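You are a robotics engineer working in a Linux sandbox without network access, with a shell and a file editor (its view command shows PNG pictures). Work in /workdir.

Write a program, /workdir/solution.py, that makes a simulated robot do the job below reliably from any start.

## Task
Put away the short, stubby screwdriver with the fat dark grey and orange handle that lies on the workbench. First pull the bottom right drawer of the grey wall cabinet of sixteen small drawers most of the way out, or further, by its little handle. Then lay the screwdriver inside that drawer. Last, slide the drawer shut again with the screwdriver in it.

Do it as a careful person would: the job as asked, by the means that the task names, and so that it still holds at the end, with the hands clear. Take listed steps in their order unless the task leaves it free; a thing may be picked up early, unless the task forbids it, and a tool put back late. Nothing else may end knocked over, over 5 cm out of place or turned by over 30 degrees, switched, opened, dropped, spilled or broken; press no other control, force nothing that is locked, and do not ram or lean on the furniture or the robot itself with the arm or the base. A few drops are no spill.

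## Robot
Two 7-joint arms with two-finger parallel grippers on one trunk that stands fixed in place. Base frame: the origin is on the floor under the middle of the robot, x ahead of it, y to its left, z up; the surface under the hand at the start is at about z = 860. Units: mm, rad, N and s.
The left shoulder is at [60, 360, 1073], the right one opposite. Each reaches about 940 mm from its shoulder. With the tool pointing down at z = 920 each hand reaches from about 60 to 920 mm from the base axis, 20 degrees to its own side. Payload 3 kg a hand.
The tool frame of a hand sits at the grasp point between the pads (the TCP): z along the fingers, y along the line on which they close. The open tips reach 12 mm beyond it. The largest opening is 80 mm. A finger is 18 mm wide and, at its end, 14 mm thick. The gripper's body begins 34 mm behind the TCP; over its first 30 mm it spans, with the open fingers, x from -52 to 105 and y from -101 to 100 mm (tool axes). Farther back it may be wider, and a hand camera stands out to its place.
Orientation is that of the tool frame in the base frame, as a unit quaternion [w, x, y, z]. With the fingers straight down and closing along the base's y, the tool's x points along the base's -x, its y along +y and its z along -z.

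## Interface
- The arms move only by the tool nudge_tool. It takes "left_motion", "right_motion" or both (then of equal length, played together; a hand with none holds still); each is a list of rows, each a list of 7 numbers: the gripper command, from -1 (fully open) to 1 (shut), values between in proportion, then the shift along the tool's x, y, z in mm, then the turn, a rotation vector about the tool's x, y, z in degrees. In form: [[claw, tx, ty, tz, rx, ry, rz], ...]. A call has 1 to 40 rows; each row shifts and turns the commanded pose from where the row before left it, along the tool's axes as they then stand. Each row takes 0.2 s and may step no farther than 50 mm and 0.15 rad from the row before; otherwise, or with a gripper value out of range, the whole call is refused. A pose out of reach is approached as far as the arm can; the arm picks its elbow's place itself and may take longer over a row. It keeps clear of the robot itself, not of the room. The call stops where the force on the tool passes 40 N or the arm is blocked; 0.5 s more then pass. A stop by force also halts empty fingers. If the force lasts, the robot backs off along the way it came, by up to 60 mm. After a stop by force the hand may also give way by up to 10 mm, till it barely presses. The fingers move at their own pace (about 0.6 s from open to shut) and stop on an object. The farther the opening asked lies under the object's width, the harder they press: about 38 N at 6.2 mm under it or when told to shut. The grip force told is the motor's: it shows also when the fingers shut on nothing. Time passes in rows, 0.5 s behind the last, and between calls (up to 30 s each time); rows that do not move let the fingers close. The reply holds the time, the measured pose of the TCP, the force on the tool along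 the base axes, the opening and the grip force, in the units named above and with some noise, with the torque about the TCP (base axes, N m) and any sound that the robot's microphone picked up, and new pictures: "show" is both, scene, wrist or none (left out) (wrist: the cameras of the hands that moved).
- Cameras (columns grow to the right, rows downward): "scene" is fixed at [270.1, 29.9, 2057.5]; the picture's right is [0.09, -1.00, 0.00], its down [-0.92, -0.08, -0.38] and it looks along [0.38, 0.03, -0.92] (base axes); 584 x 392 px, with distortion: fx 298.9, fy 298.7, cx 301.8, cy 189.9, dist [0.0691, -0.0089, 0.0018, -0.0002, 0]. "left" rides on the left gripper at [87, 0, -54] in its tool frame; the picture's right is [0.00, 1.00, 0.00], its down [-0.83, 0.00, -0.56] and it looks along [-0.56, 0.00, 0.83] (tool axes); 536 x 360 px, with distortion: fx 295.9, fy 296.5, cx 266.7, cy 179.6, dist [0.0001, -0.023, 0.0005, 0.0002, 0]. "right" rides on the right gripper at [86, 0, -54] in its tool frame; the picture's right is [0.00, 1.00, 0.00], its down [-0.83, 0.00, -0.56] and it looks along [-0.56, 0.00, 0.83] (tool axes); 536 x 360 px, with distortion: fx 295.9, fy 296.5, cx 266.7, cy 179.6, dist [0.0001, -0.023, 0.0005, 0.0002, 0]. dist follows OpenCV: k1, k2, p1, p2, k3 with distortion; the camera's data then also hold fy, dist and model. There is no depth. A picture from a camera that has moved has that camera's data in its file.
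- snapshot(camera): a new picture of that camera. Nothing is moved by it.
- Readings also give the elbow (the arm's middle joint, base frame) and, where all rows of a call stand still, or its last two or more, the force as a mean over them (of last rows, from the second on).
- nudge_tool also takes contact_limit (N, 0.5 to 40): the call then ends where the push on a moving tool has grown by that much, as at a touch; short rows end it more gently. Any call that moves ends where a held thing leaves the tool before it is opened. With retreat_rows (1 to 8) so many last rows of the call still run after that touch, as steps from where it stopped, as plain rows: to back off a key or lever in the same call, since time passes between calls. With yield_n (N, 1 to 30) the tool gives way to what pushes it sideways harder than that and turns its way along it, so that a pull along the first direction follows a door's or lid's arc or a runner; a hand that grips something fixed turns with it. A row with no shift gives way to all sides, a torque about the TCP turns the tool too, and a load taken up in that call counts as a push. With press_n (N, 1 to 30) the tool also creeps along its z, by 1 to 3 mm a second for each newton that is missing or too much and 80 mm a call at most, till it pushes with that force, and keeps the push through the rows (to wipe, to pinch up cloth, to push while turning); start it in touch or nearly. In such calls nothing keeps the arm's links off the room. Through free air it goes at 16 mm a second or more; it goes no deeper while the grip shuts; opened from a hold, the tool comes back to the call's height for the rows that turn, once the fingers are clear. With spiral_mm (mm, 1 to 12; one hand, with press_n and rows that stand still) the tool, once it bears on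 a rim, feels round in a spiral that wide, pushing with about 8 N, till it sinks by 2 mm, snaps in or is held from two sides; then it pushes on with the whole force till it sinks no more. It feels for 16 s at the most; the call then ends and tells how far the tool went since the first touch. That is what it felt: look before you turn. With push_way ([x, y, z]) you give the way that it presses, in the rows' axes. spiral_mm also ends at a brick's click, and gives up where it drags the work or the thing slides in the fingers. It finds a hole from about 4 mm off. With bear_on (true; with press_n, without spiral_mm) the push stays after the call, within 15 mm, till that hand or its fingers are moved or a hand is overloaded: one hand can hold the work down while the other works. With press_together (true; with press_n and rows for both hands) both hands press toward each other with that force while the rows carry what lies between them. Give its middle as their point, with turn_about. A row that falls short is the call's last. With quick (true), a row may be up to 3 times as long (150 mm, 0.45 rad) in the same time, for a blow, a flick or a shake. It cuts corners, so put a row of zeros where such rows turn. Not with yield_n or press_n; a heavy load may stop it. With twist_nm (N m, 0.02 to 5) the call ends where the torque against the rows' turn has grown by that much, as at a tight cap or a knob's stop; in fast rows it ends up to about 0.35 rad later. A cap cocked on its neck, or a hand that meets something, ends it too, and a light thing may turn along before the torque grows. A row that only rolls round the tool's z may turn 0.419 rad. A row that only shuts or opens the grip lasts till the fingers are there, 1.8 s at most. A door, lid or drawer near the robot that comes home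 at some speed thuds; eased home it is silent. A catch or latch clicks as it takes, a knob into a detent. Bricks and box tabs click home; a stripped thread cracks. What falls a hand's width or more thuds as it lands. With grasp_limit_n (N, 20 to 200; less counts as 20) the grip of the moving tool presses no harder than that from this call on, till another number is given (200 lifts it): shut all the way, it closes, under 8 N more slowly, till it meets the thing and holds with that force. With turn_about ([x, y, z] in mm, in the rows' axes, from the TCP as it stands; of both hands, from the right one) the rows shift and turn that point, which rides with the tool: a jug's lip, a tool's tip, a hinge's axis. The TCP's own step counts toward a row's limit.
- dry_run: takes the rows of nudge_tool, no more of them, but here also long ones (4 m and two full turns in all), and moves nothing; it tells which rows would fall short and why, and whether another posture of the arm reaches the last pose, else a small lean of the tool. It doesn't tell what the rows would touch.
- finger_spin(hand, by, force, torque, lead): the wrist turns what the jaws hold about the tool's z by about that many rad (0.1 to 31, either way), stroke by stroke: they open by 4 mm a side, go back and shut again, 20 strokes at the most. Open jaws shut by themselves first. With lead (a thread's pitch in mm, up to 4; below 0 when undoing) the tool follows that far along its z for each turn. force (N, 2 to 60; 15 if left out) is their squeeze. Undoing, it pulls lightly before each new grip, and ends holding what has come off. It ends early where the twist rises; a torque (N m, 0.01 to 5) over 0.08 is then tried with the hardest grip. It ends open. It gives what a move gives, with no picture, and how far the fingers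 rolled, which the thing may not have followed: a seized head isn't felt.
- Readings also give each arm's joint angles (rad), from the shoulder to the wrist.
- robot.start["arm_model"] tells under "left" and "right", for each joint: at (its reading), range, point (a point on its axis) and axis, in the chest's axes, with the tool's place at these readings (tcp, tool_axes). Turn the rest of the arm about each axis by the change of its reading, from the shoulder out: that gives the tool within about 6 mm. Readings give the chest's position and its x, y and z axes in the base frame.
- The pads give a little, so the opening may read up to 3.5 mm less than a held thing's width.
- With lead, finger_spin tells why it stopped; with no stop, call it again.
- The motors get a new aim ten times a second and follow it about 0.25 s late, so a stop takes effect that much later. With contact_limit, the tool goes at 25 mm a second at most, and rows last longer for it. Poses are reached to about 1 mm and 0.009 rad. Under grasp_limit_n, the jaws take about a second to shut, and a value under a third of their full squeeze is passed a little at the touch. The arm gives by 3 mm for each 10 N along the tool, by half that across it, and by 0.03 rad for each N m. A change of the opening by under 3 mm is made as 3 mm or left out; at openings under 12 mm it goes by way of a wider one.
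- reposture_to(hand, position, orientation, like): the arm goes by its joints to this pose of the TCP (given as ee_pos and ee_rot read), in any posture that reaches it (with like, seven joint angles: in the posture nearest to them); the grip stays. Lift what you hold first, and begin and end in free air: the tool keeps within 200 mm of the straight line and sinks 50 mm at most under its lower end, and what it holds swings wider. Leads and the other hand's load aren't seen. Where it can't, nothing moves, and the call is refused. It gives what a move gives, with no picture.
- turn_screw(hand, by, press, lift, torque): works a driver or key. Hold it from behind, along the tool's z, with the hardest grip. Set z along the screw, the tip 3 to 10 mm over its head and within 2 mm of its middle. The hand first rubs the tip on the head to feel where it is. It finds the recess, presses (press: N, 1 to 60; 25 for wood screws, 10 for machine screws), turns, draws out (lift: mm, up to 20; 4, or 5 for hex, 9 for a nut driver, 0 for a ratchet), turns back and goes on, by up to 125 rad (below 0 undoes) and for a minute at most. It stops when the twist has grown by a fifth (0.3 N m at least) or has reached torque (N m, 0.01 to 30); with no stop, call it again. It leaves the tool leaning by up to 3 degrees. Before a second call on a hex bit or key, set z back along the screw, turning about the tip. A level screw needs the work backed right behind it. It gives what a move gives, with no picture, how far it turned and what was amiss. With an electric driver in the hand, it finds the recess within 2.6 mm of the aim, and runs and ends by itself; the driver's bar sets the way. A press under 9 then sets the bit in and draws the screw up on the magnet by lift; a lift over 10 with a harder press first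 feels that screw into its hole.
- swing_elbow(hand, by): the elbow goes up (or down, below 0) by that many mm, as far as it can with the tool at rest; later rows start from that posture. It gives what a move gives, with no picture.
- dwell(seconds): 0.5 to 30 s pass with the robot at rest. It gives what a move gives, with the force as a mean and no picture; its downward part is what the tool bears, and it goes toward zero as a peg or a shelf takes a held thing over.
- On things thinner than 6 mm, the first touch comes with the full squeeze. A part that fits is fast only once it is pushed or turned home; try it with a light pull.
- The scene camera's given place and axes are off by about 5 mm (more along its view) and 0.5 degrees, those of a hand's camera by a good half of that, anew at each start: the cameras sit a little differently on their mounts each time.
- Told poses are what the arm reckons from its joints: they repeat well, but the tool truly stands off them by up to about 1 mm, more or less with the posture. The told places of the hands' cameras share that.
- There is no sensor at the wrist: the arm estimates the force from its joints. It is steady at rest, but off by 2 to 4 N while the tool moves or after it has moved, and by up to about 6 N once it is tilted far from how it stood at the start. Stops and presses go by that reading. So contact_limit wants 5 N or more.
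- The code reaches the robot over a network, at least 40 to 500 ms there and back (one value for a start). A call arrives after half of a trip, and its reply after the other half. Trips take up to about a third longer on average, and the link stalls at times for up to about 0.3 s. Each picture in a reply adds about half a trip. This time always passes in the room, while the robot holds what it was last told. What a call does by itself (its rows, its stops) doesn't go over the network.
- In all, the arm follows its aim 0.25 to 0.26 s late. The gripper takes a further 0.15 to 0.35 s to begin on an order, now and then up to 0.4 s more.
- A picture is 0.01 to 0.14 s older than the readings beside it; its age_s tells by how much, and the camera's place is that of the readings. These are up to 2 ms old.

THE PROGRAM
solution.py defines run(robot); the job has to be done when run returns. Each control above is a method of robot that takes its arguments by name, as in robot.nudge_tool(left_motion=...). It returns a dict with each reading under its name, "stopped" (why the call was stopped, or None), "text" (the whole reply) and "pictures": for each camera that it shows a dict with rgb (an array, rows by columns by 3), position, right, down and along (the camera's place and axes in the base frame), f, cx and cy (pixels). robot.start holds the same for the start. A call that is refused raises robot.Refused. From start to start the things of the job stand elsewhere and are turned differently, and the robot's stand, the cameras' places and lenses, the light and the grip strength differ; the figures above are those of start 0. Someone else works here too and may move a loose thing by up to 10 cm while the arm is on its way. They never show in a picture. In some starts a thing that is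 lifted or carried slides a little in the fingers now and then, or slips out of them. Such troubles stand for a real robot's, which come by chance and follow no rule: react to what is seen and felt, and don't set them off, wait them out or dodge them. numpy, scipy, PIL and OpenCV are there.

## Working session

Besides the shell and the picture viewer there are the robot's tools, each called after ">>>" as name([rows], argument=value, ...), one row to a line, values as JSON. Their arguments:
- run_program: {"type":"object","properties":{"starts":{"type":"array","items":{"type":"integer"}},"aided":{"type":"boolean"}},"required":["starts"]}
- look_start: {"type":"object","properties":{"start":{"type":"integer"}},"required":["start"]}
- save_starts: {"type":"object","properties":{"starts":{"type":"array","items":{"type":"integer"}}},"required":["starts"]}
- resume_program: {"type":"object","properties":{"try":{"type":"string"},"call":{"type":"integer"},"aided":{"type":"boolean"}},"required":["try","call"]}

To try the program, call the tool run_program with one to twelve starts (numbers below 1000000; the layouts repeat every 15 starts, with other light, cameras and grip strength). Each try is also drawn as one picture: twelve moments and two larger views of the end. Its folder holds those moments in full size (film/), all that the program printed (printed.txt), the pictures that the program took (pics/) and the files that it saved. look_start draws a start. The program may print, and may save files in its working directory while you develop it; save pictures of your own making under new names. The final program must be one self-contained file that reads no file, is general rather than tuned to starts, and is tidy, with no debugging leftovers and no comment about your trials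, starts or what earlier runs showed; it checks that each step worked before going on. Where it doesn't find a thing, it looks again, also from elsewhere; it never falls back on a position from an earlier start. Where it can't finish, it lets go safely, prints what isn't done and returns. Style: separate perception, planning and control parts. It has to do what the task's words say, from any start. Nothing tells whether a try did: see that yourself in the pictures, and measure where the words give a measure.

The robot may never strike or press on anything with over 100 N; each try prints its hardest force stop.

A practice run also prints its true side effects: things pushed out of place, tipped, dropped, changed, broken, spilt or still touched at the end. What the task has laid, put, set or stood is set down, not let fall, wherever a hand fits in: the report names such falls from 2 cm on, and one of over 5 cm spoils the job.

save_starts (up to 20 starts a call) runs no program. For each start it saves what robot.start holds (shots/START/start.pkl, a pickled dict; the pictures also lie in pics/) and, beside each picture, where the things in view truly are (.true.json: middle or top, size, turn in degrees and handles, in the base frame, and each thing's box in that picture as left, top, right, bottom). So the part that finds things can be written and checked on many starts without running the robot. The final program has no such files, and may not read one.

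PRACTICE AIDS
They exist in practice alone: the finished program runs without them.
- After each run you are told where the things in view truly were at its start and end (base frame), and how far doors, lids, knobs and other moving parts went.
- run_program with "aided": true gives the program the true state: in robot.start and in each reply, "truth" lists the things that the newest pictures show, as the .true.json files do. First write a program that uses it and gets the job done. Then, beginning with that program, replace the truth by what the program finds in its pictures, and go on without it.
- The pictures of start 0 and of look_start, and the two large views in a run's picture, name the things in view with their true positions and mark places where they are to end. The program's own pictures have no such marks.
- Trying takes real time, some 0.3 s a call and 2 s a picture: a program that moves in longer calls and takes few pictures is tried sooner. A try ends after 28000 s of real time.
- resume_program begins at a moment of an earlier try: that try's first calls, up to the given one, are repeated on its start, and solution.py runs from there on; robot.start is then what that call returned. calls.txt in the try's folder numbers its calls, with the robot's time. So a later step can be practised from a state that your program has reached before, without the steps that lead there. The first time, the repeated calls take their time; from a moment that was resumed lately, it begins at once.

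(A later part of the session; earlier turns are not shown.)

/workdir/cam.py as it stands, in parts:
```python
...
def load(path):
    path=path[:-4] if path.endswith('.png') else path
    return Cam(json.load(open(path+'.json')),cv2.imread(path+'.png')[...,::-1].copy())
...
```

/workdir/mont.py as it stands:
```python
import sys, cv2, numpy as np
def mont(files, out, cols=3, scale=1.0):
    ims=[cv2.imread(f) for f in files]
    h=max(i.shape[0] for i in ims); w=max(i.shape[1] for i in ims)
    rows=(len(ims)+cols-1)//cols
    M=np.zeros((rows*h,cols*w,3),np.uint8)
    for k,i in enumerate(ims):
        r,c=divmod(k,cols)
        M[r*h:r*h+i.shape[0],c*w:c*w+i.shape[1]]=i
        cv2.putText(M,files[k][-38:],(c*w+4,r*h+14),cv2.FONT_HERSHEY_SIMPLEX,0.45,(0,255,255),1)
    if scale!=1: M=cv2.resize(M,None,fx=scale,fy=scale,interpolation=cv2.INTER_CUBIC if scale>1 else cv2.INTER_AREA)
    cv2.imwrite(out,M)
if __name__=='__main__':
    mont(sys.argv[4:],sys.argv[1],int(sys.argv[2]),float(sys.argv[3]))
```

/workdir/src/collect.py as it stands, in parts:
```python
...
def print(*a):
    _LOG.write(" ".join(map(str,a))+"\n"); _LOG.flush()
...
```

>>> run_program(starts=[0,1,2,3,5,6,7,8,10,11,12,13], aided=true)

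```text
start 0: the program ran to its end; ended at 138 s after 71 calls; force stops 0; side effects: none; picture: runs/008_start0/film.png
truly, at the start (base frame, mm): bottom right small parts cabinet drawer middle [964.0, -56.0, 1199.0], slid to 0.0 (shut 0.0, open 125.0); stubby screwdriver middle [448.0, 187.0, 872.0], turned -21.0 degrees; bottom right small parts cabinet drawer inside top [965.0, -56.0, 1182.0], turned -90.0 degrees
truly, at the end (base frame, mm): bottom right small parts cabinet drawer middle [964.0, -56.0, 1199.0], slid to -0.0 (shut 0.0, open 125.0); stubby screwdriver middle [957.0, -56.0, 1193.0], turned -1.0 degrees; bottom right small parts cabinet drawer inside top [965.0, -56.0, 1182.0], turned -90.0 degrees; big screwdriver middle [255.0, 492.0, 896.0], turned -172.0 degrees; oak chisel middle [288.0, 566.0, 901.0], turned 21.0 degrees; orange pliers middle [312.0, 594.0, 899.0], turned -155.0 degrees; orange pliers handle middle [294.0, 594.0, 898.0], turned to 0.0 degrees (shut 0.0, open 28.0); maroon screwdriver middle [276.0, 512.0, 889.0], turned -172.0 degrees; rusty bolster middle [312.0, 626.0, 906.0], turned 178.0 degrees; ash tool handle middle [165.0, 583.0, 890.0], turned -81.0 degrees; split chisel handle middle [215.0, 521.0, 884.0], turned 6.0 degrees; long chisel middle [298.0, 492.0, 887.0], turned 180.0 degrees; striped screwdriver middle [157.0, 707.0, 930.0], turned 175.0 degrees
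truly, parts that move: bottom right small parts cabinet drawer slides from 0 (shut) to 125 (open) mm: 0 at the start, 0 to 124.8 on the way, -0 at the end; right screw turns from -1080 (shut) to 0 (open) degrees: 0 at the start, 0 to 0 on the way, 0 at the end; left screw turns from -1080 (shut) to 0 (open) degrees: -1080 at the start, -1080 to -1080 on the way, -1080 at the end; orange pliers handle turns from 0 (shut) to 28 (open) degrees: 0 at the start, 0 to 0 on the way, 0 at the end; second right small parts cabinet drawer slides from 0 (shut) to 125 (open) mm: 0 at the start, 0 to 0 on the way, 0 at the end; top right small parts cabinet drawer slides from 0 (shut) to 125 (open) mm: 0 at the start, 0 to 0 on the way, 0 at the end; third right small parts cabinet drawer slides from 0 (shut) to 125 (open) mm: 0 at the start, 0 to 0 on the way, 0 at the end; second third small parts cabinet drawer slides from 0 (shut) to 125 (open) mm: 0 at the start, 0 to 0 on the way, 0 at the end

start 1: the program ran to its end; ended at 149 s after 75 calls; force stops 0; side effects: none; picture: runs/008_start1/film.png
truly, at the start (base frame, mm): bottom right small parts cabinet drawer middle [1014.0, 94.0, 1199.0], slid to 0.0 (shut 0.0, open 125.0); stubby screwdriver middle [437.0, 189.0, 872.0], turned 156.0 degrees
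truly, at the end (base frame, mm): bottom right small parts cabinet drawer middle [1014.0, 94.0, 1199.0], slid to -0.0 (shut 0.0, open 125.0); stubby screwdriver middle [1015.0, 94.0, 1193.0], turned 0.0 degrees; bottom right small parts cabinet drawer inside top [1016.0, 94.0, 1182.0], turned -90.0 degrees
truly, parts that move: bottom right small parts cabinet drawer slides from 0 (shut) to 125 (open) mm: 0 at the start, 0 to 124.8 on the way, -0 at the end; second third small parts cabinet drawer slides from 0 (shut) to 125 (open) mm: 0 at the start, 0 to 0 on the way, 0 at the end; top third small parts cabinet drawer slides from 0 (shut) to 125 (open) mm: 0 at the start, 0 to 0 on the way, 0 at the end; second second small parts cabinet drawer slides from 0 (shut) to 125 (open) mm: 0 at the start, 0 to 0 on the way, 0 at the end; top second small parts cabinet drawer slides from 0 (shut) to 125 (open) mm: 0 at the start, 0 to 0 on the way, 0 at the end; third third small parts cabinet drawer slides from 0 (shut) to 125 (open) mm: 0 at the start, 0 to 0 on the way, 0 at the end; third second small parts cabinet drawer slides from 0 (shut) to 125 (open) mm: 0 at the start, 0 to 0 on the way, 0 at the end; second right small parts cabinet drawer slides from 0 (shut) to 125 (open) mm: 0 at the start, 0 to 0 on the way, 0 at the end

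start 2: the program ran to its end; ended at 144 s after 71 calls; force stops 0; side effects: none; picture: runs/008_start2/film.png
truly, at the start (base frame, mm): bottom right small parts cabinet drawer middle [964.0, 44.0, 1199.0], slid to 0.0 (shut 0.0, open 125.0); stubby screwdriver middle [303.0, 3.0, 872.0], turned 159.0 degrees; bottom right small parts cabinet drawer inside top [966.0, 44.0, 1182.0], turned -90.0 degrees
truly, at the end (base frame, mm): bottom right small parts cabinet drawer middle [964.0, 44.0, 1199.0], slid to -0.0 (shut 0.0, open 125.0); stubby screwdriver middle [961.0, 44.0, 1193.0], turned 1.0 degrees; bottom right small parts cabinet drawer inside top [966.0, 44.0, 1182.0], turned -90.0 degrees; big screwdriver middle [255.0, 592.0, 896.0], turned -172.0 degrees
truly, parts that move: bottom right small parts cabinet drawer slides from 0 (shut) to 125 (open) mm: 0 at the start, 0 to 124.8 on the way, -0 at the end; right screw turns from -1080 (shut) to 0 (open) degrees: 0 at the start, 0 to 0 on the way, 0 at the end; second third small parts cabinet drawer slides from 0 (shut) to 125 (open) mm: 0 at the start, 0 to 0 on the way, 0 at the end; top third small parts cabinet drawer slides from 0 (shut) to 125 (open) mm: 0 at the start, 0 to 0 on the way, 0 at the end; second second small parts cabinet drawer slides from 0 (shut) to 125 (open) mm: 0 at the start, 0 to 0 on the way, 0 at the end; top second small parts cabinet drawer slides from 0 (shut) to 125 (open) mm: 0 at the start, 0 to 0 on the way, 0 at the end; third third small parts cabinet drawer slides from 0 (shut) to 125 (open) mm: 0 at the start, 0 to 0 on the way, 0 at the end; third second small parts cabinet drawer slides from 0 (shut) to 125 (open) mm: 0 at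 the start, 0 to 0 on the way, 0 at the end

start 3: the program ran to its end; ended at 137 s after 71 calls; force stops 0; side effects: none; picture: runs/008_start3/film.png
truly, at the start (base frame, mm): bottom right small parts cabinet drawer middle [914.0, 94.0, 1199.0], slid to 0.0 (shut 0.0, open 125.0); stubby screwdriver middle [365.0, 255.0, 872.0], turned -15.0 degrees; bottom right small parts cabinet drawer inside top [916.0, 94.0, 1182.0], turned -90.0 degrees
truly, at the end (base frame, mm): bottom right small parts cabinet drawer middle [914.0, 94.0, 1199.0], slid to -0.0 (shut 0.0, open 125.0); stubby screwdriver middle [905.0, 92.0, 1193.0], turned -1.0 degrees; bottom right small parts cabinet drawer inside top [916.0, 94.0, 1182.0], turned -90.0 degrees; big screwdriver middle [205.0, 642.0, 896.0], turned -172.0 degrees
truly, parts that move: bottom right small parts cabinet drawer slides from 0 (shut) to 125 (open) mm: 0 at the start, 0 to 124.8 on the way, -0 at the end; second third small parts cabinet drawer slides from 0 (shut) to 125 (open) mm: 0 at the start, 0 to 0 on the way, 0 at the end; third third small parts cabinet drawer slides from 0 (shut) to 125 (open) mm: 0 at the start, 0 to 0 on the way, 0 at the end; top third small parts cabinet drawer slides from 0 (shut) to 125 (open) mm: 0 at the start, 0 to 0 on the way, 0 at the end; second second small parts cabinet drawer slides from 0 (shut) to 125 (open) mm: 0 at the start, 0 to 0 on the way, 0 at the end; third second small parts cabinet drawer slides from 0 (shut) to 125 (open) mm: 0 at the start, 0 to 0 on the way, 0 at the end; second right small parts cabinet drawer slides from 0 (shut) to 125 (open) mm: 0 at the start, 0 to 0 on the way, 0 at the end; third right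 small parts cabinet drawer slides from 0 (shut) to 125 (open) mm: 0 at the start, 0 to 0 on the way, 0 at the end

start 5: the program ran to its end; ended at 117 s after 71 calls; force stops 0; side effects: none; picture: runs/008_start5/film.png
truly, at the start (base frame, mm): bottom right small parts cabinet drawer middle [964.0, 45.0, 1199.0], slid to 0.0 (shut 0.0, open 125.0); stubby screwdriver middle [310.0, -60.0, 872.0], turned 0.0 degrees; bottom right small parts cabinet drawer inside top [966.0, 45.0, 1182.0], turned -90.0 degrees
truly, at the end (base frame, mm): bottom right small parts cabinet drawer middle [964.0, 45.0, 1199.0], slid to -0.0 (shut 0.0, open 125.0); stubby screwdriver middle [959.0, 44.0, 1193.0], turned 0.0 degrees; big screwdriver middle [255.0, 592.0, 896.0], turned -172.0 degrees
truly, parts that move: bottom right small parts cabinet drawer slides from 0 (shut) to 125 (open) mm: 0 at the start, 0 to 124.8 on the way, -0 at the end; right screw turns from -1080 (shut) to 0 (open) degrees: 0 at the start, 0 to 0 on the way, 0 at the end; second third small parts cabinet drawer slides from 0 (shut) to 125 (open) mm: 0 at the start, 0 to 0 on the way, 0 at the end; top third small parts cabinet drawer slides from 0 (shut) to 125 (open) mm: 0 at the start, 0 to 0 on the way, 0 at the end; second second small parts cabinet drawer slides from 0 (shut) to 125 (open) mm: 0 at the start, 0 to 0 on the way, 0 at the end; top second small parts cabinet drawer slides from 0 (shut) to 125 (open) mm: 0 at the start, 0 to 0 on the way, 0 at the end; third third small parts cabinet drawer slides from 0 (shut) to 125 (open) mm: 0 at the start, 0 to 0 on the way, 0 at the end; third second small parts cabinet drawer slides from 0 (shut) to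 125 (open) mm: 0 at the start, 0 to 0 on the way, 0 at the end

start 6: the program ran to its end; ended at 124 s after 72 calls; force stops 0; side effects: none; picture: runs/008_start6/film.png
truly, at the start (base frame, mm): bottom right small parts cabinet drawer middle [964.0, -6.0, 1199.0], slid to 0.0 (shut 0.0, open 125.0); stubby screwdriver middle [449.0, -140.0, 872.0], turned -72.0 degrees; bottom right small parts cabinet drawer inside top [965.0, -6.0, 1182.0], turned -90.0 degrees
truly, at the end (base frame, mm): bottom right small parts cabinet drawer middle [964.0, -6.0, 1199.0], slid to -0.0 (shut 0.0, open 125.0); bottom right small parts cabinet drawer inside top [965.0, -6.0, 1182.0], turned -90.0 degrees; big screwdriver middle [255.0, 542.0, 896.0], turned -172.0 degrees; oak chisel middle [288.0, 616.0, 901.0], turned 21.0 degrees; maroon screwdriver middle [276.0, 562.0, 889.0], turned -172.0 degrees; long chisel middle [298.0, 542.0, 887.0], turned 180.0 degrees
truly, parts that move: bottom right small parts cabinet drawer slides from 0 (shut) to 125 (open) mm: 0 at the start, 0 to 124.8 on the way, -0 at the end; right screw turns from -1080 (shut) to 0 (open) degrees: 0 at the start, 0 to 0 on the way, 0 at the end; left screw turns from -1080 (shut) to 0 (open) degrees: -1080 at the start, -1080 to -1080 on the way, -1080 at the end; second right small parts cabinet drawer slides from 0 (shut) to 125 (open) mm: 0 at the start, 0 to 0 on the way, 0 at the end; top right small parts cabinet drawer slides from 0 (shut) to 125 (open) mm: 0 at the start, 0 to 0 on the way, 0 at the end; third right small parts cabinet drawer slides from 0 (shut) to 125 (open) mm: 0 at the start, 0 to 0 on the way, 0 at the end; second third small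 parts cabinet drawer slides from 0 (shut) to 125 (open) mm: 0 at the start, 0 to 0 on the way, 0 at the end; top third small parts cabinet drawer slides from 0 (shut) to 125 (open) mm: 0 at the start, 0 to 0 on the way, 0 at the end

start 7: the program ran to its end; ended at 153 s after 71 calls; force stops 0; side effects: none; picture: runs/008_start7/film.png
truly, at the start (base frame, mm): bottom right small parts cabinet drawer middle [964.0, 44.0, 1199.0], slid to 0.0 (shut 0.0, open 125.0); stubby screwdriver middle [391.0, -47.0, 872.0], turned -10.0 degrees
truly, at the end (base frame, mm): bottom right small parts cabinet drawer middle [964.0, 44.0, 1199.0], slid to -0.0 (shut 0.0, open 125.0); stubby screwdriver middle [953.0, 43.0, 1193.0], turned 2.0 degrees; bottom right small parts cabinet drawer inside top [966.0, 44.0, 1182.0], turned -90.0 degrees; big screwdriver middle [255.0, 592.0, 896.0], turned -172.0 degrees
truly, parts that move: bottom right small parts cabinet drawer slides from 0 (shut) to 125 (open) mm: 0 at the start, 0 to 124.8 on the way, -0 at the end; right screw turns from -1080 (shut) to 0 (open) degrees: 0 at the start, 0 to 0 on the way, 0 at the end; second third small parts cabinet drawer slides from 0 (shut) to 125 (open) mm: 0 at the start, 0 to 0 on the way, 0 at the end; top third small parts cabinet drawer slides from 0 (shut) to 125 (open) mm: 0 at the start, 0 to 0 on the way, 0 at the end; second second small parts cabinet drawer slides from 0 (shut) to 125 (open) mm: 0 at the start, 0 to 0 on the way, 0 at the end; top second small parts cabinet drawer slides from 0 (shut) to 125 (open) mm: 0 at the start, 0 to 0 on the way, 0 at the end; third third small parts cabinet drawer slides from 0 (shut) to 125 (open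) mm: 0 at the start, 0 to 0 on the way, 0 at the end; third second small parts cabinet drawer slides from 0 (shut) to 125 (open) mm: 0 at the start, 0 to 0 on the way, 0 at the end

start 8: the program ran to its end; ended at 135 s after 73 calls; force stops 0; side effects: none; picture: runs/008_start8/film.png
truly, at the start (base frame, mm): bottom right small parts cabinet drawer middle [964.0, 45.0, 1199.0], slid to 0.0 (shut 0.0, open 125.0); stubby screwdriver middle [301.0, -13.0, 872.0], turned -161.0 degrees; bottom right small parts cabinet drawer inside top [966.0, 45.0, 1182.0], turned -90.0 degrees
truly, at the end (base frame, mm): bottom right small parts cabinet drawer middle [964.0, 45.0, 1199.0], slid to -0.0 (shut 0.0, open 125.0); stubby screwdriver middle [958.0, 45.0, 1193.0], turned 1.0 degrees; bottom right small parts cabinet drawer inside top [966.0, 45.0, 1182.0], turned -90.0 degrees
truly, parts that move: bottom right small parts cabinet drawer slides from 0 (shut) to 125 (open) mm: 0 at the start, 0 to 124.8 on the way, -0 at the end; right screw turns from -1080 (shut) to 0 (open) degrees: 0 at the start, 0 to 0 on the way, 0 at the end; second third small parts cabinet drawer slides from 0 (shut) to 125 (open) mm: 0 at the start, 0 to 0 on the way, 0 at the end; top third small parts cabinet drawer slides from 0 (shut) to 125 (open) mm: 0 at the start, 0 to 0 on the way, 0 at the end; second second small parts cabinet drawer slides from 0 (shut) to 125 (open) mm: 0 at the start, 0 to 0 on the way, 0 at the end; top second small parts cabinet drawer slides from 0 (shut) to 125 (open) mm: 0 at the start, 0 to 0 on the way, 0 at the end; third third small parts cabinet drawer slides from 0 (shut) to 125 (open) mm: 0 at the start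, 0 to 0 on the way, 0 at the end; third second small parts cabinet drawer slides from 0 (shut) to 125 (open) mm: 0 at the start, 0 to 0 on the way, 0 at the end

start 10: the program ran to its end; ended at 152 s after 71 calls; force stops 0; side effects: none; picture: runs/008_start10/film.png
truly, at the start (base frame, mm): bottom right small parts cabinet drawer middle [964.0, 44.0, 1199.0], slid to 0.0 (shut 0.0, open 125.0); stubby screwdriver middle [373.0, -87.0, 872.0], turned 4.0 degrees; bottom right small parts cabinet drawer inside top [966.0, 44.0, 1182.0], turned -90.0 degrees
truly, at the end (base frame, mm): bottom right small parts cabinet drawer middle [964.0, 44.0, 1199.0], slid to -0.0 (shut 0.0, open 125.0); stubby screwdriver middle [956.0, 43.0, 1193.0], turned 2.0 degrees; big screwdriver middle [255.0, 592.0, 896.0], turned -172.0 degrees
truly, parts that move: bottom right small parts cabinet drawer slides from 0 (shut) to 125 (open) mm: 0 at the start, 0 to 124.8 on the way, -0 at the end; right screw turns from -1080 (shut) to 0 (open) degrees: 0 at the start, 0 to 0 on the way, 0 at the end; second third small parts cabinet drawer slides from 0 (shut) to 125 (open) mm: 0 at the start, 0 to 0 on the way, 0 at the end; top third small parts cabinet drawer slides from 0 (shut) to 125 (open) mm: 0 at the start, 0 to 0 on the way, 0 at the end; second second small parts cabinet drawer slides from 0 (shut) to 125 (open) mm: 0 at the start, 0 to 0 on the way, 0 at the end; top second small parts cabinet drawer slides from 0 (shut) to 125 (open) mm: 0 at the start, 0 to 0 on the way, 0 at the end; third third small parts cabinet drawer slides from 0 (shut) to 125 (open) mm: 0 at the start, 0 to 0 on the way, 0 at the end; third second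 small parts cabinet drawer slides from 0 (shut) to 125 (open) mm: 0 at the start, 0 to 0 on the way, 0 at the end

start 11: the program ran to its end; ended at 123 s after 71 calls; force stops 0; side effects: none; picture: runs/008_start11/film.png
truly, at the start (base frame, mm): bottom right small parts cabinet drawer middle [964.0, 44.0, 1199.0], slid to 0.0 (shut 0.0, open 125.0); stubby screwdriver middle [370.0, 133.0, 872.0], turned 20.0 degrees; bottom right small parts cabinet drawer inside top [966.0, 44.0, 1182.0], turned -90.0 degrees
truly, at the end (base frame, mm): bottom right small parts cabinet drawer middle [964.0, 44.0, 1199.0], slid to -0.0 (shut 0.0, open 125.0); stubby screwdriver middle [958.0, 44.0, 1193.0], turned 5.0 degrees; bottom right small parts cabinet drawer inside top [966.0, 44.0, 1182.0], turned -90.0 degrees; big screwdriver middle [255.0, 592.0, 896.0], turned -172.0 degrees
truly, parts that move: bottom right small parts cabinet drawer slides from 0 (shut) to 125 (open) mm: 0 at the start, 0 to 124.8 on the way, -0 at the end; right screw turns from -1080 (shut) to 0 (open) degrees: 0 at the start, 0 to 0 on the way, 0 at the end; second third small parts cabinet drawer slides from 0 (shut) to 125 (open) mm: 0 at the start, 0 to 0 on the way, 0 at the end; top third small parts cabinet drawer slides from 0 (shut) to 125 (open) mm: 0 at the start, 0 to 0 on the way, 0 at the end; second second small parts cabinet drawer slides from 0 (shut) to 125 (open) mm: 0 at the start, 0 to 0 on the way, 0 at the end; top second small parts cabinet drawer slides from 0 (shut) to 125 (open) mm: 0 at the start, 0 to 0 on the way, 0 at the end; third third small parts cabinet drawer slides from 0 (shut) to 125 (open) mm: 0 at the start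, 0 to 0 on the way, 0 at the end; third second small parts cabinet drawer slides from 0 (shut) to 125 (open) mm: 0 at the start, 0 to 0 on the way, 0 at the end

start 12: the program ran to its end; ended at 130 s after 73 calls; force stops 0; side effects: none; picture: runs/008_start12/film.png
truly, at the start (base frame, mm): bottom right small parts cabinet drawer middle [964.0, -5.0, 1199.0], slid to 0.0 (shut 0.0, open 125.0); stubby screwdriver middle [337.0, 149.0, 872.0], turned 26.0 degrees; bottom right small parts cabinet drawer inside top [966.0, -5.0, 1182.0], turned -90.0 degrees
truly, at the end (base frame, mm): bottom right small parts cabinet drawer middle [964.0, -5.0, 1199.0], slid to -0.0 (shut 0.0, open 125.0); bottom right small parts cabinet drawer inside top [966.0, -5.0, 1182.0], turned -90.0 degrees; big screwdriver middle [255.0, 542.0, 896.0], turned -172.0 degrees; oak chisel middle [288.0, 616.0, 901.0], turned 21.0 degrees; long chisel middle [298.0, 542.0, 887.0], turned 180.0 degrees
truly, parts that move: bottom right small parts cabinet drawer slides from 0 (shut) to 125 (open) mm: 0 at the start, 0 to 124.8 on the way, -0 at the end; right screw turns from -1080 (shut) to 0 (open) degrees: 0 at the start, 0 to 0 on the way, 0 at the end; left screw turns from -1080 (shut) to 0 (open) degrees: -1080 at the start, -1080 to -1080 on the way, -1080 at the end; second right small parts cabinet drawer slides from 0 (shut) to 125 (open) mm: 0 at the start, 0 to 0 on the way, 0 at the end; top right small parts cabinet drawer slides from 0 (shut) to 125 (open) mm: 0 at the start, 0 to 0 on the way, 0 at the end; third right small parts cabinet drawer slides from 0 (shut) to 125 (open) mm: 0 at the start, 0 to 0 on the way, 0 at the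 end; second third small parts cabinet drawer slides from 0 (shut) to 125 (open) mm: 0 at the start, 0 to 0 on the way, 0 at the end; top third small parts cabinet drawer slides from 0 (shut) to 125 (open) mm: 0 at the start, 0 to 0 on the way, 0 at the end

start 13: the program ran to its end; ended at 146 s after 71 calls; force stops 0; side effects: none; picture: runs/008_start13/film.png
truly, at the start (base frame, mm): bottom right small parts cabinet drawer middle [964.0, -56.0, 1199.0], slid to 0.0 (shut 0.0, open 125.0); stubby screwdriver middle [349.0, 60.0, 872.0], turned 43.0 degrees; bottom right small parts cabinet drawer inside top [965.0, -56.0, 1182.0], turned -90.0 degrees
truly, at the end (base frame, mm): bottom right small parts cabinet drawer middle [964.0, -56.0, 1199.0], slid to -0.0 (shut 0.0, open 125.0); stubby screwdriver middle [956.0, -57.0, 1193.0], turned 0.0 degrees; bottom right small parts cabinet drawer inside top [965.0, -56.0, 1182.0], turned -90.0 degrees; big screwdriver middle [255.0, 492.0, 896.0], turned -172.0 degrees; oak chisel middle [288.0, 566.0, 901.0], turned 21.0 degrees; orange pliers middle [312.0, 594.0, 899.0], turned -155.0 degrees; orange pliers handle middle [294.0, 594.0, 898.0], turned to 0.0 degrees (shut 0.0, open 28.0); maroon screwdriver middle [276.0, 512.0, 889.0], turned -172.0 degrees; rusty bolster middle [312.0, 626.0, 906.0], turned 178.0 degrees; ash tool handle middle [165.0, 583.0, 890.0], turned -81.0 degrees; split chisel handle middle [215.0, 521.0, 884.0], turned 6.0 degrees; long chisel middle [298.0, 492.0, 887.0], turned 180.0 degrees
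truly, parts that move: bottom right small parts cabinet drawer slides from 0 (shut) to 125 (open) mm: 0 at the start, 0 to 124.8 on the way, -0 at the end; right screw turns from -1080 (shut) to 0 (open) degrees: 0 at the start, 0 to 0 on the way, 0 at the end; left screw turns from -1080 (shut) to 0 (open) degrees: -1080 at the start, -1080 to -1080 on the way, -1080 at the end; second right small parts cabinet drawer slides from 0 (shut) to 125 (open) mm: 0 at the start, 0 to 0 on the way, 0 at the end; top right small parts cabinet drawer slides from 0 (shut) to 125 (open) mm: 0 at the start, 0 to 0 on the way, 0 at the end; third right small parts cabinet drawer slides from 0 (shut) to 125 (open) mm: 0 at the start, 0 to 0 on the way, 0 at the end; second third small parts cabinet drawer slides from 0 (shut) to 125 (open) mm: 0 at the start, 0 to 0 on the way, 0 at the end; top third small parts cabinet drawer slides from 0 (shut) to 125 (open) mm: 0 at the start, 0 to 0 on the way, 0 at the end
```

```bash
cd /workdir; for r in runs/007_start9 runs/007_start4; do cp $r/printed.txt $r/log.txt; done; for r in runs/008*; do echo $r $(grep 'ok=False' $r/log.txt | awk '{print $2}' | tr '\n' ' ') $(grep -E ' grip | before ' $r/log.txt | grep -o 'w=[0-9.]*' | head -2) $(grep stubby $r/log.txt | head -1 | grep -o "centre.*tilt': [0-9]*" | sed "s/'size.*30.0\],//"); done; python3 - <<'E'
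import glob,json
for r in sorted(glob.glob('runs/00[78]*')):
    c=[json.load(open(f))['sd'] for f in sorted(glob.glob(r+'/d*.json')) if 'held' not in f][:13]
    s=[]
    for t in c:
        k=(t['centre'],t['yaw'])
        if not s or abs(s[-1][0][0]-k[0][0])+abs(s[-1][0][1]-k[0][1])>3: s.append(k)
    if len(s)>1: print(r,s)
E
python3 mont.py viz/a.png 4 0.8 runs/008_start{1,3,5,7,12,13}/d0{0,1}_wall.png runs/008_start{2,6,8,10}/d03*.png
```

```text
runs/008_start0 touch pull push w=21.3 w=21.3 centre': [820.0, -56.0, 1215.0], 'yaw': -1.0, 'tilt': 32
runs/008_start1 touch pull low push w=21.5 w=21.5 centre': [866.0, 94.0, 1220.0], 'yaw': 0.0, 'tilt': 40
runs/008_start10 touch pull low push w=21.4 w=21.4 centre': [819.0, 44.0, 1218.0], 'yaw': 5.0, 'tilt': 37
runs/008_start11 touch pull low push w=21.2 w=21.2 centre': [819.0, 43.0, 1217.0], 'yaw': -5.0, 'tilt': 35
runs/008_start12 touch pull push w=21.4 w=21.4 centre': [818.0, -6.0, 1218.0], 'yaw': 0.0, 'tilt': 37
runs/008_start13 touch pull push w=21.4 w=21.4 centre': [819.0, -57.0, 1214.0], 'yaw': 0.0, 'tilt': 30
runs/008_start2 touch pull push w=21.3 w=21.3 centre': [820.0, 44.0, 1215.0], 'yaw': 2.0, 'tilt': 31
runs/008_start3 touch pull low push w=21.4 w=21.4 centre': [774.0, 92.0, 1209.0], 'yaw': -1.0, 'tilt': 20
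runs/008_start5 touch pull low push w=21.2 w=21.2 centre': [818.0, 44.0, 1216.0], 'yaw': 0.0, 'tilt': 33
runs/008_start6 touch pull push w=21.2 w=21.2 centre': [818.0, -6.0, 1218.0], 'yaw': -1.0, 'tilt': 37
runs/008_start7 touch pull push w=21.3 w=21.3 centre': [819.0, 44.0, 1216.0], 'yaw': 4.0, 'tilt': 33
runs/008_start8 touch pull push w=21.6 w=21.6 centre': [819.0, 45.0, 1215.0], 'yaw': 1.0, 'tilt': 31
```

View /workdir/viz/a.png

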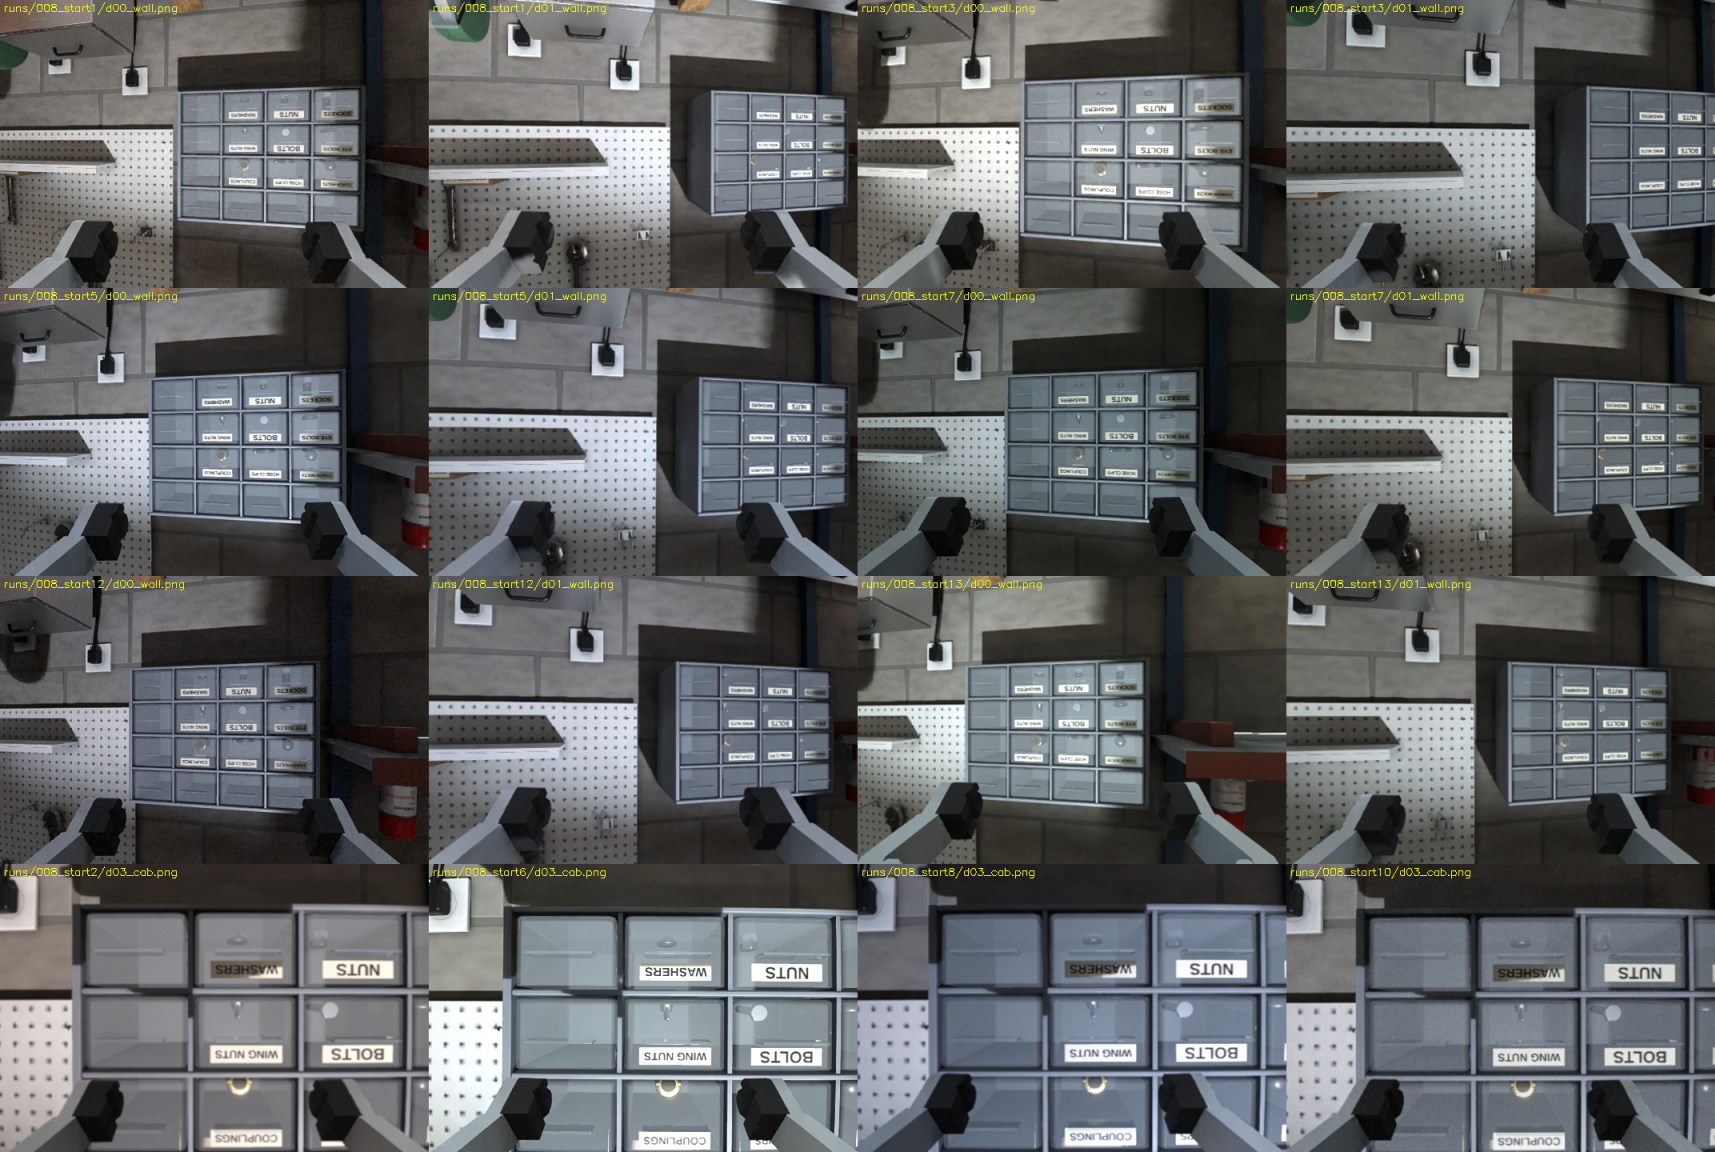

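```bash
cd /workdir && ls && cat src/0_head.py && cat src/1_perc_stub.py
```

```text
cam.py
exp1.py
exp2.py
exp3.py
exp4.py
kin.py
lib_dev.py
mont.py
pics
runs
shots
solution.py
src
start0
t1.py
t2.py
t3.py
viz
"""Put the stubby screwdriver away in the bottom right drawer of the wall cabinet.

Parts: geometry, perception, planning, control, and the job that ties them together.
Lengths are in mm, forces in N and places in the base frame, unless said otherwise.
"""
from dataclasses import dataclass

import cv2
import numpy as np
from scipy.optimize import least_squares
from scipy.spatial.transform import Rotation

# The cabinet. Its frame sits in the middle of the shut drawer's front: x inward, y left, z up.
GRID = 4
PITCH_Y, PITCH_Z = 97.0, 73.0
FRONT_HALF_Y, FRONT_HALF_Z = 42.5, 30.5
DRAWER_LENGTH, DRAWER_WALL = 147.0, 2.5
DRAWER_RIM, DRAWER_FLOOR = 30.7, -26.0
DRAWER_TRAVEL = 125.0
TAB_Z, TAB_DEPTH = 5.8, 19.0

# The screwdriver: (distance from the butt, radius) along its three convex parts.
BULB = ((0.0, 8.0), (1.5, 11.0), (4.0, 13.2), (9.0, 14.5), (17.0, 15.0), (24.0, 14.6),
        (29.0, 13.3), (33.0, 11.2), (36.0, 9.9))
NECK = ((36.0, 9.9), (42.0, 10.1), (48.0, 10.9), (54.0, 11.5), (57.0, 10.6), (59.0, 8.0))
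SHAFT = ((59.0, 2.7), (75.0, 2.8), (92.0, 2.8))
BULB_AT, BULB_RADIUS = 17.0, 15.0
NECK_AT = 49.0
LYING_SLOPE = np.radians(6.0)

# The bench and the gripper (tool axes).
BENCH_Z = 860.0
TIP_REACH = 12.0
PALM_BACK, PALM_HALF = 34.0, 16.5
CAMERA_AT = np.array([86.5, 0.0, -54.0])
CAMERA_LEAN = 34.0
FULL_OPENING = 80.0

UP = np.array([0.0, 0.0, 1.0])
SIDES = {"left": 1.0, "right": -1.0}


class Failure(Exception):
    """A step of the job that could not be done."""


# ======================================================================================
# Geometry
# ======================================================================================

def vec(x, y, z):
    return np.array([x, y, z], float)


def unit(v):
    return v / np.linalg.norm(v, axis=-1, keepdims=True)


def turn(rotation_vector):
    return cv2.Rodrigues(np.asarray(rotation_vector, float))[0]


def turn_between(a, b):
    """The rotation vector, in the axes of a, that takes the axes a to the axes b."""
    return Rotation.from_matrix(a.T @ b).as_rotvec()


def tool_axes(tilt, heading=0.0, roll=0.0):
    """Fingers down and camera behind, tilted forward, then swung to a heading (degrees)."""
    down = np.diag([-1.0, 1.0, -1.0])
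    return Rotation.from_euler("ZXY", [heading, roll, -tilt], degrees=True).as_matrix() @ down


@dataclass
class Pose:
    pos: np.ndarray
    rot: np.ndarray

    def at(self, x, y, z):
        return self.pos + self.rot @ vec(x, y, z)

    def local(self, point):
        return (point - self.pos) @ self.rot

    def shifted(self, shift):
        return Pose(self.pos + shift, self.rot)

    def toward(self, other, share):
        return Pose(self.pos + share * (other.pos - self.pos),
                    self.rot @ turn(share * turn_between(self.rot, other.rot)))

    def gap(self, other):
        """The distance and the angle to another pose."""
        return (np.linalg.norm(other.pos - self.pos),
                np.linalg.norm(turn_between(self.rot, other.rot)))


@dataclass
class Screwdriver:
    bulb: np.ndarray    # the point of the axis where the handle is fattest
    axis: np.ndarray    # from the butt toward the tip
    score: float = 1.0

    def at(self, from_butt):
        return self.bulb + (from_butt - BULB_AT) * self.axis

    @property
    def heading(self):
        return np.degrees(np.arctan2(self.axis[1], self.axis[0]))

    def extent(self, direction):
        """How far the screwdriver reaches along a unit direction, from the origin."""
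        along = self.axis @ direction
        across = np.sqrt(max(0.0, 1.0 - along ** 2))
        return max(self.at(s) @ direction + r * across for s, r in BULB + NECK + SHAFT)


class View:
    def __init__(self,p,m=None): pass
```

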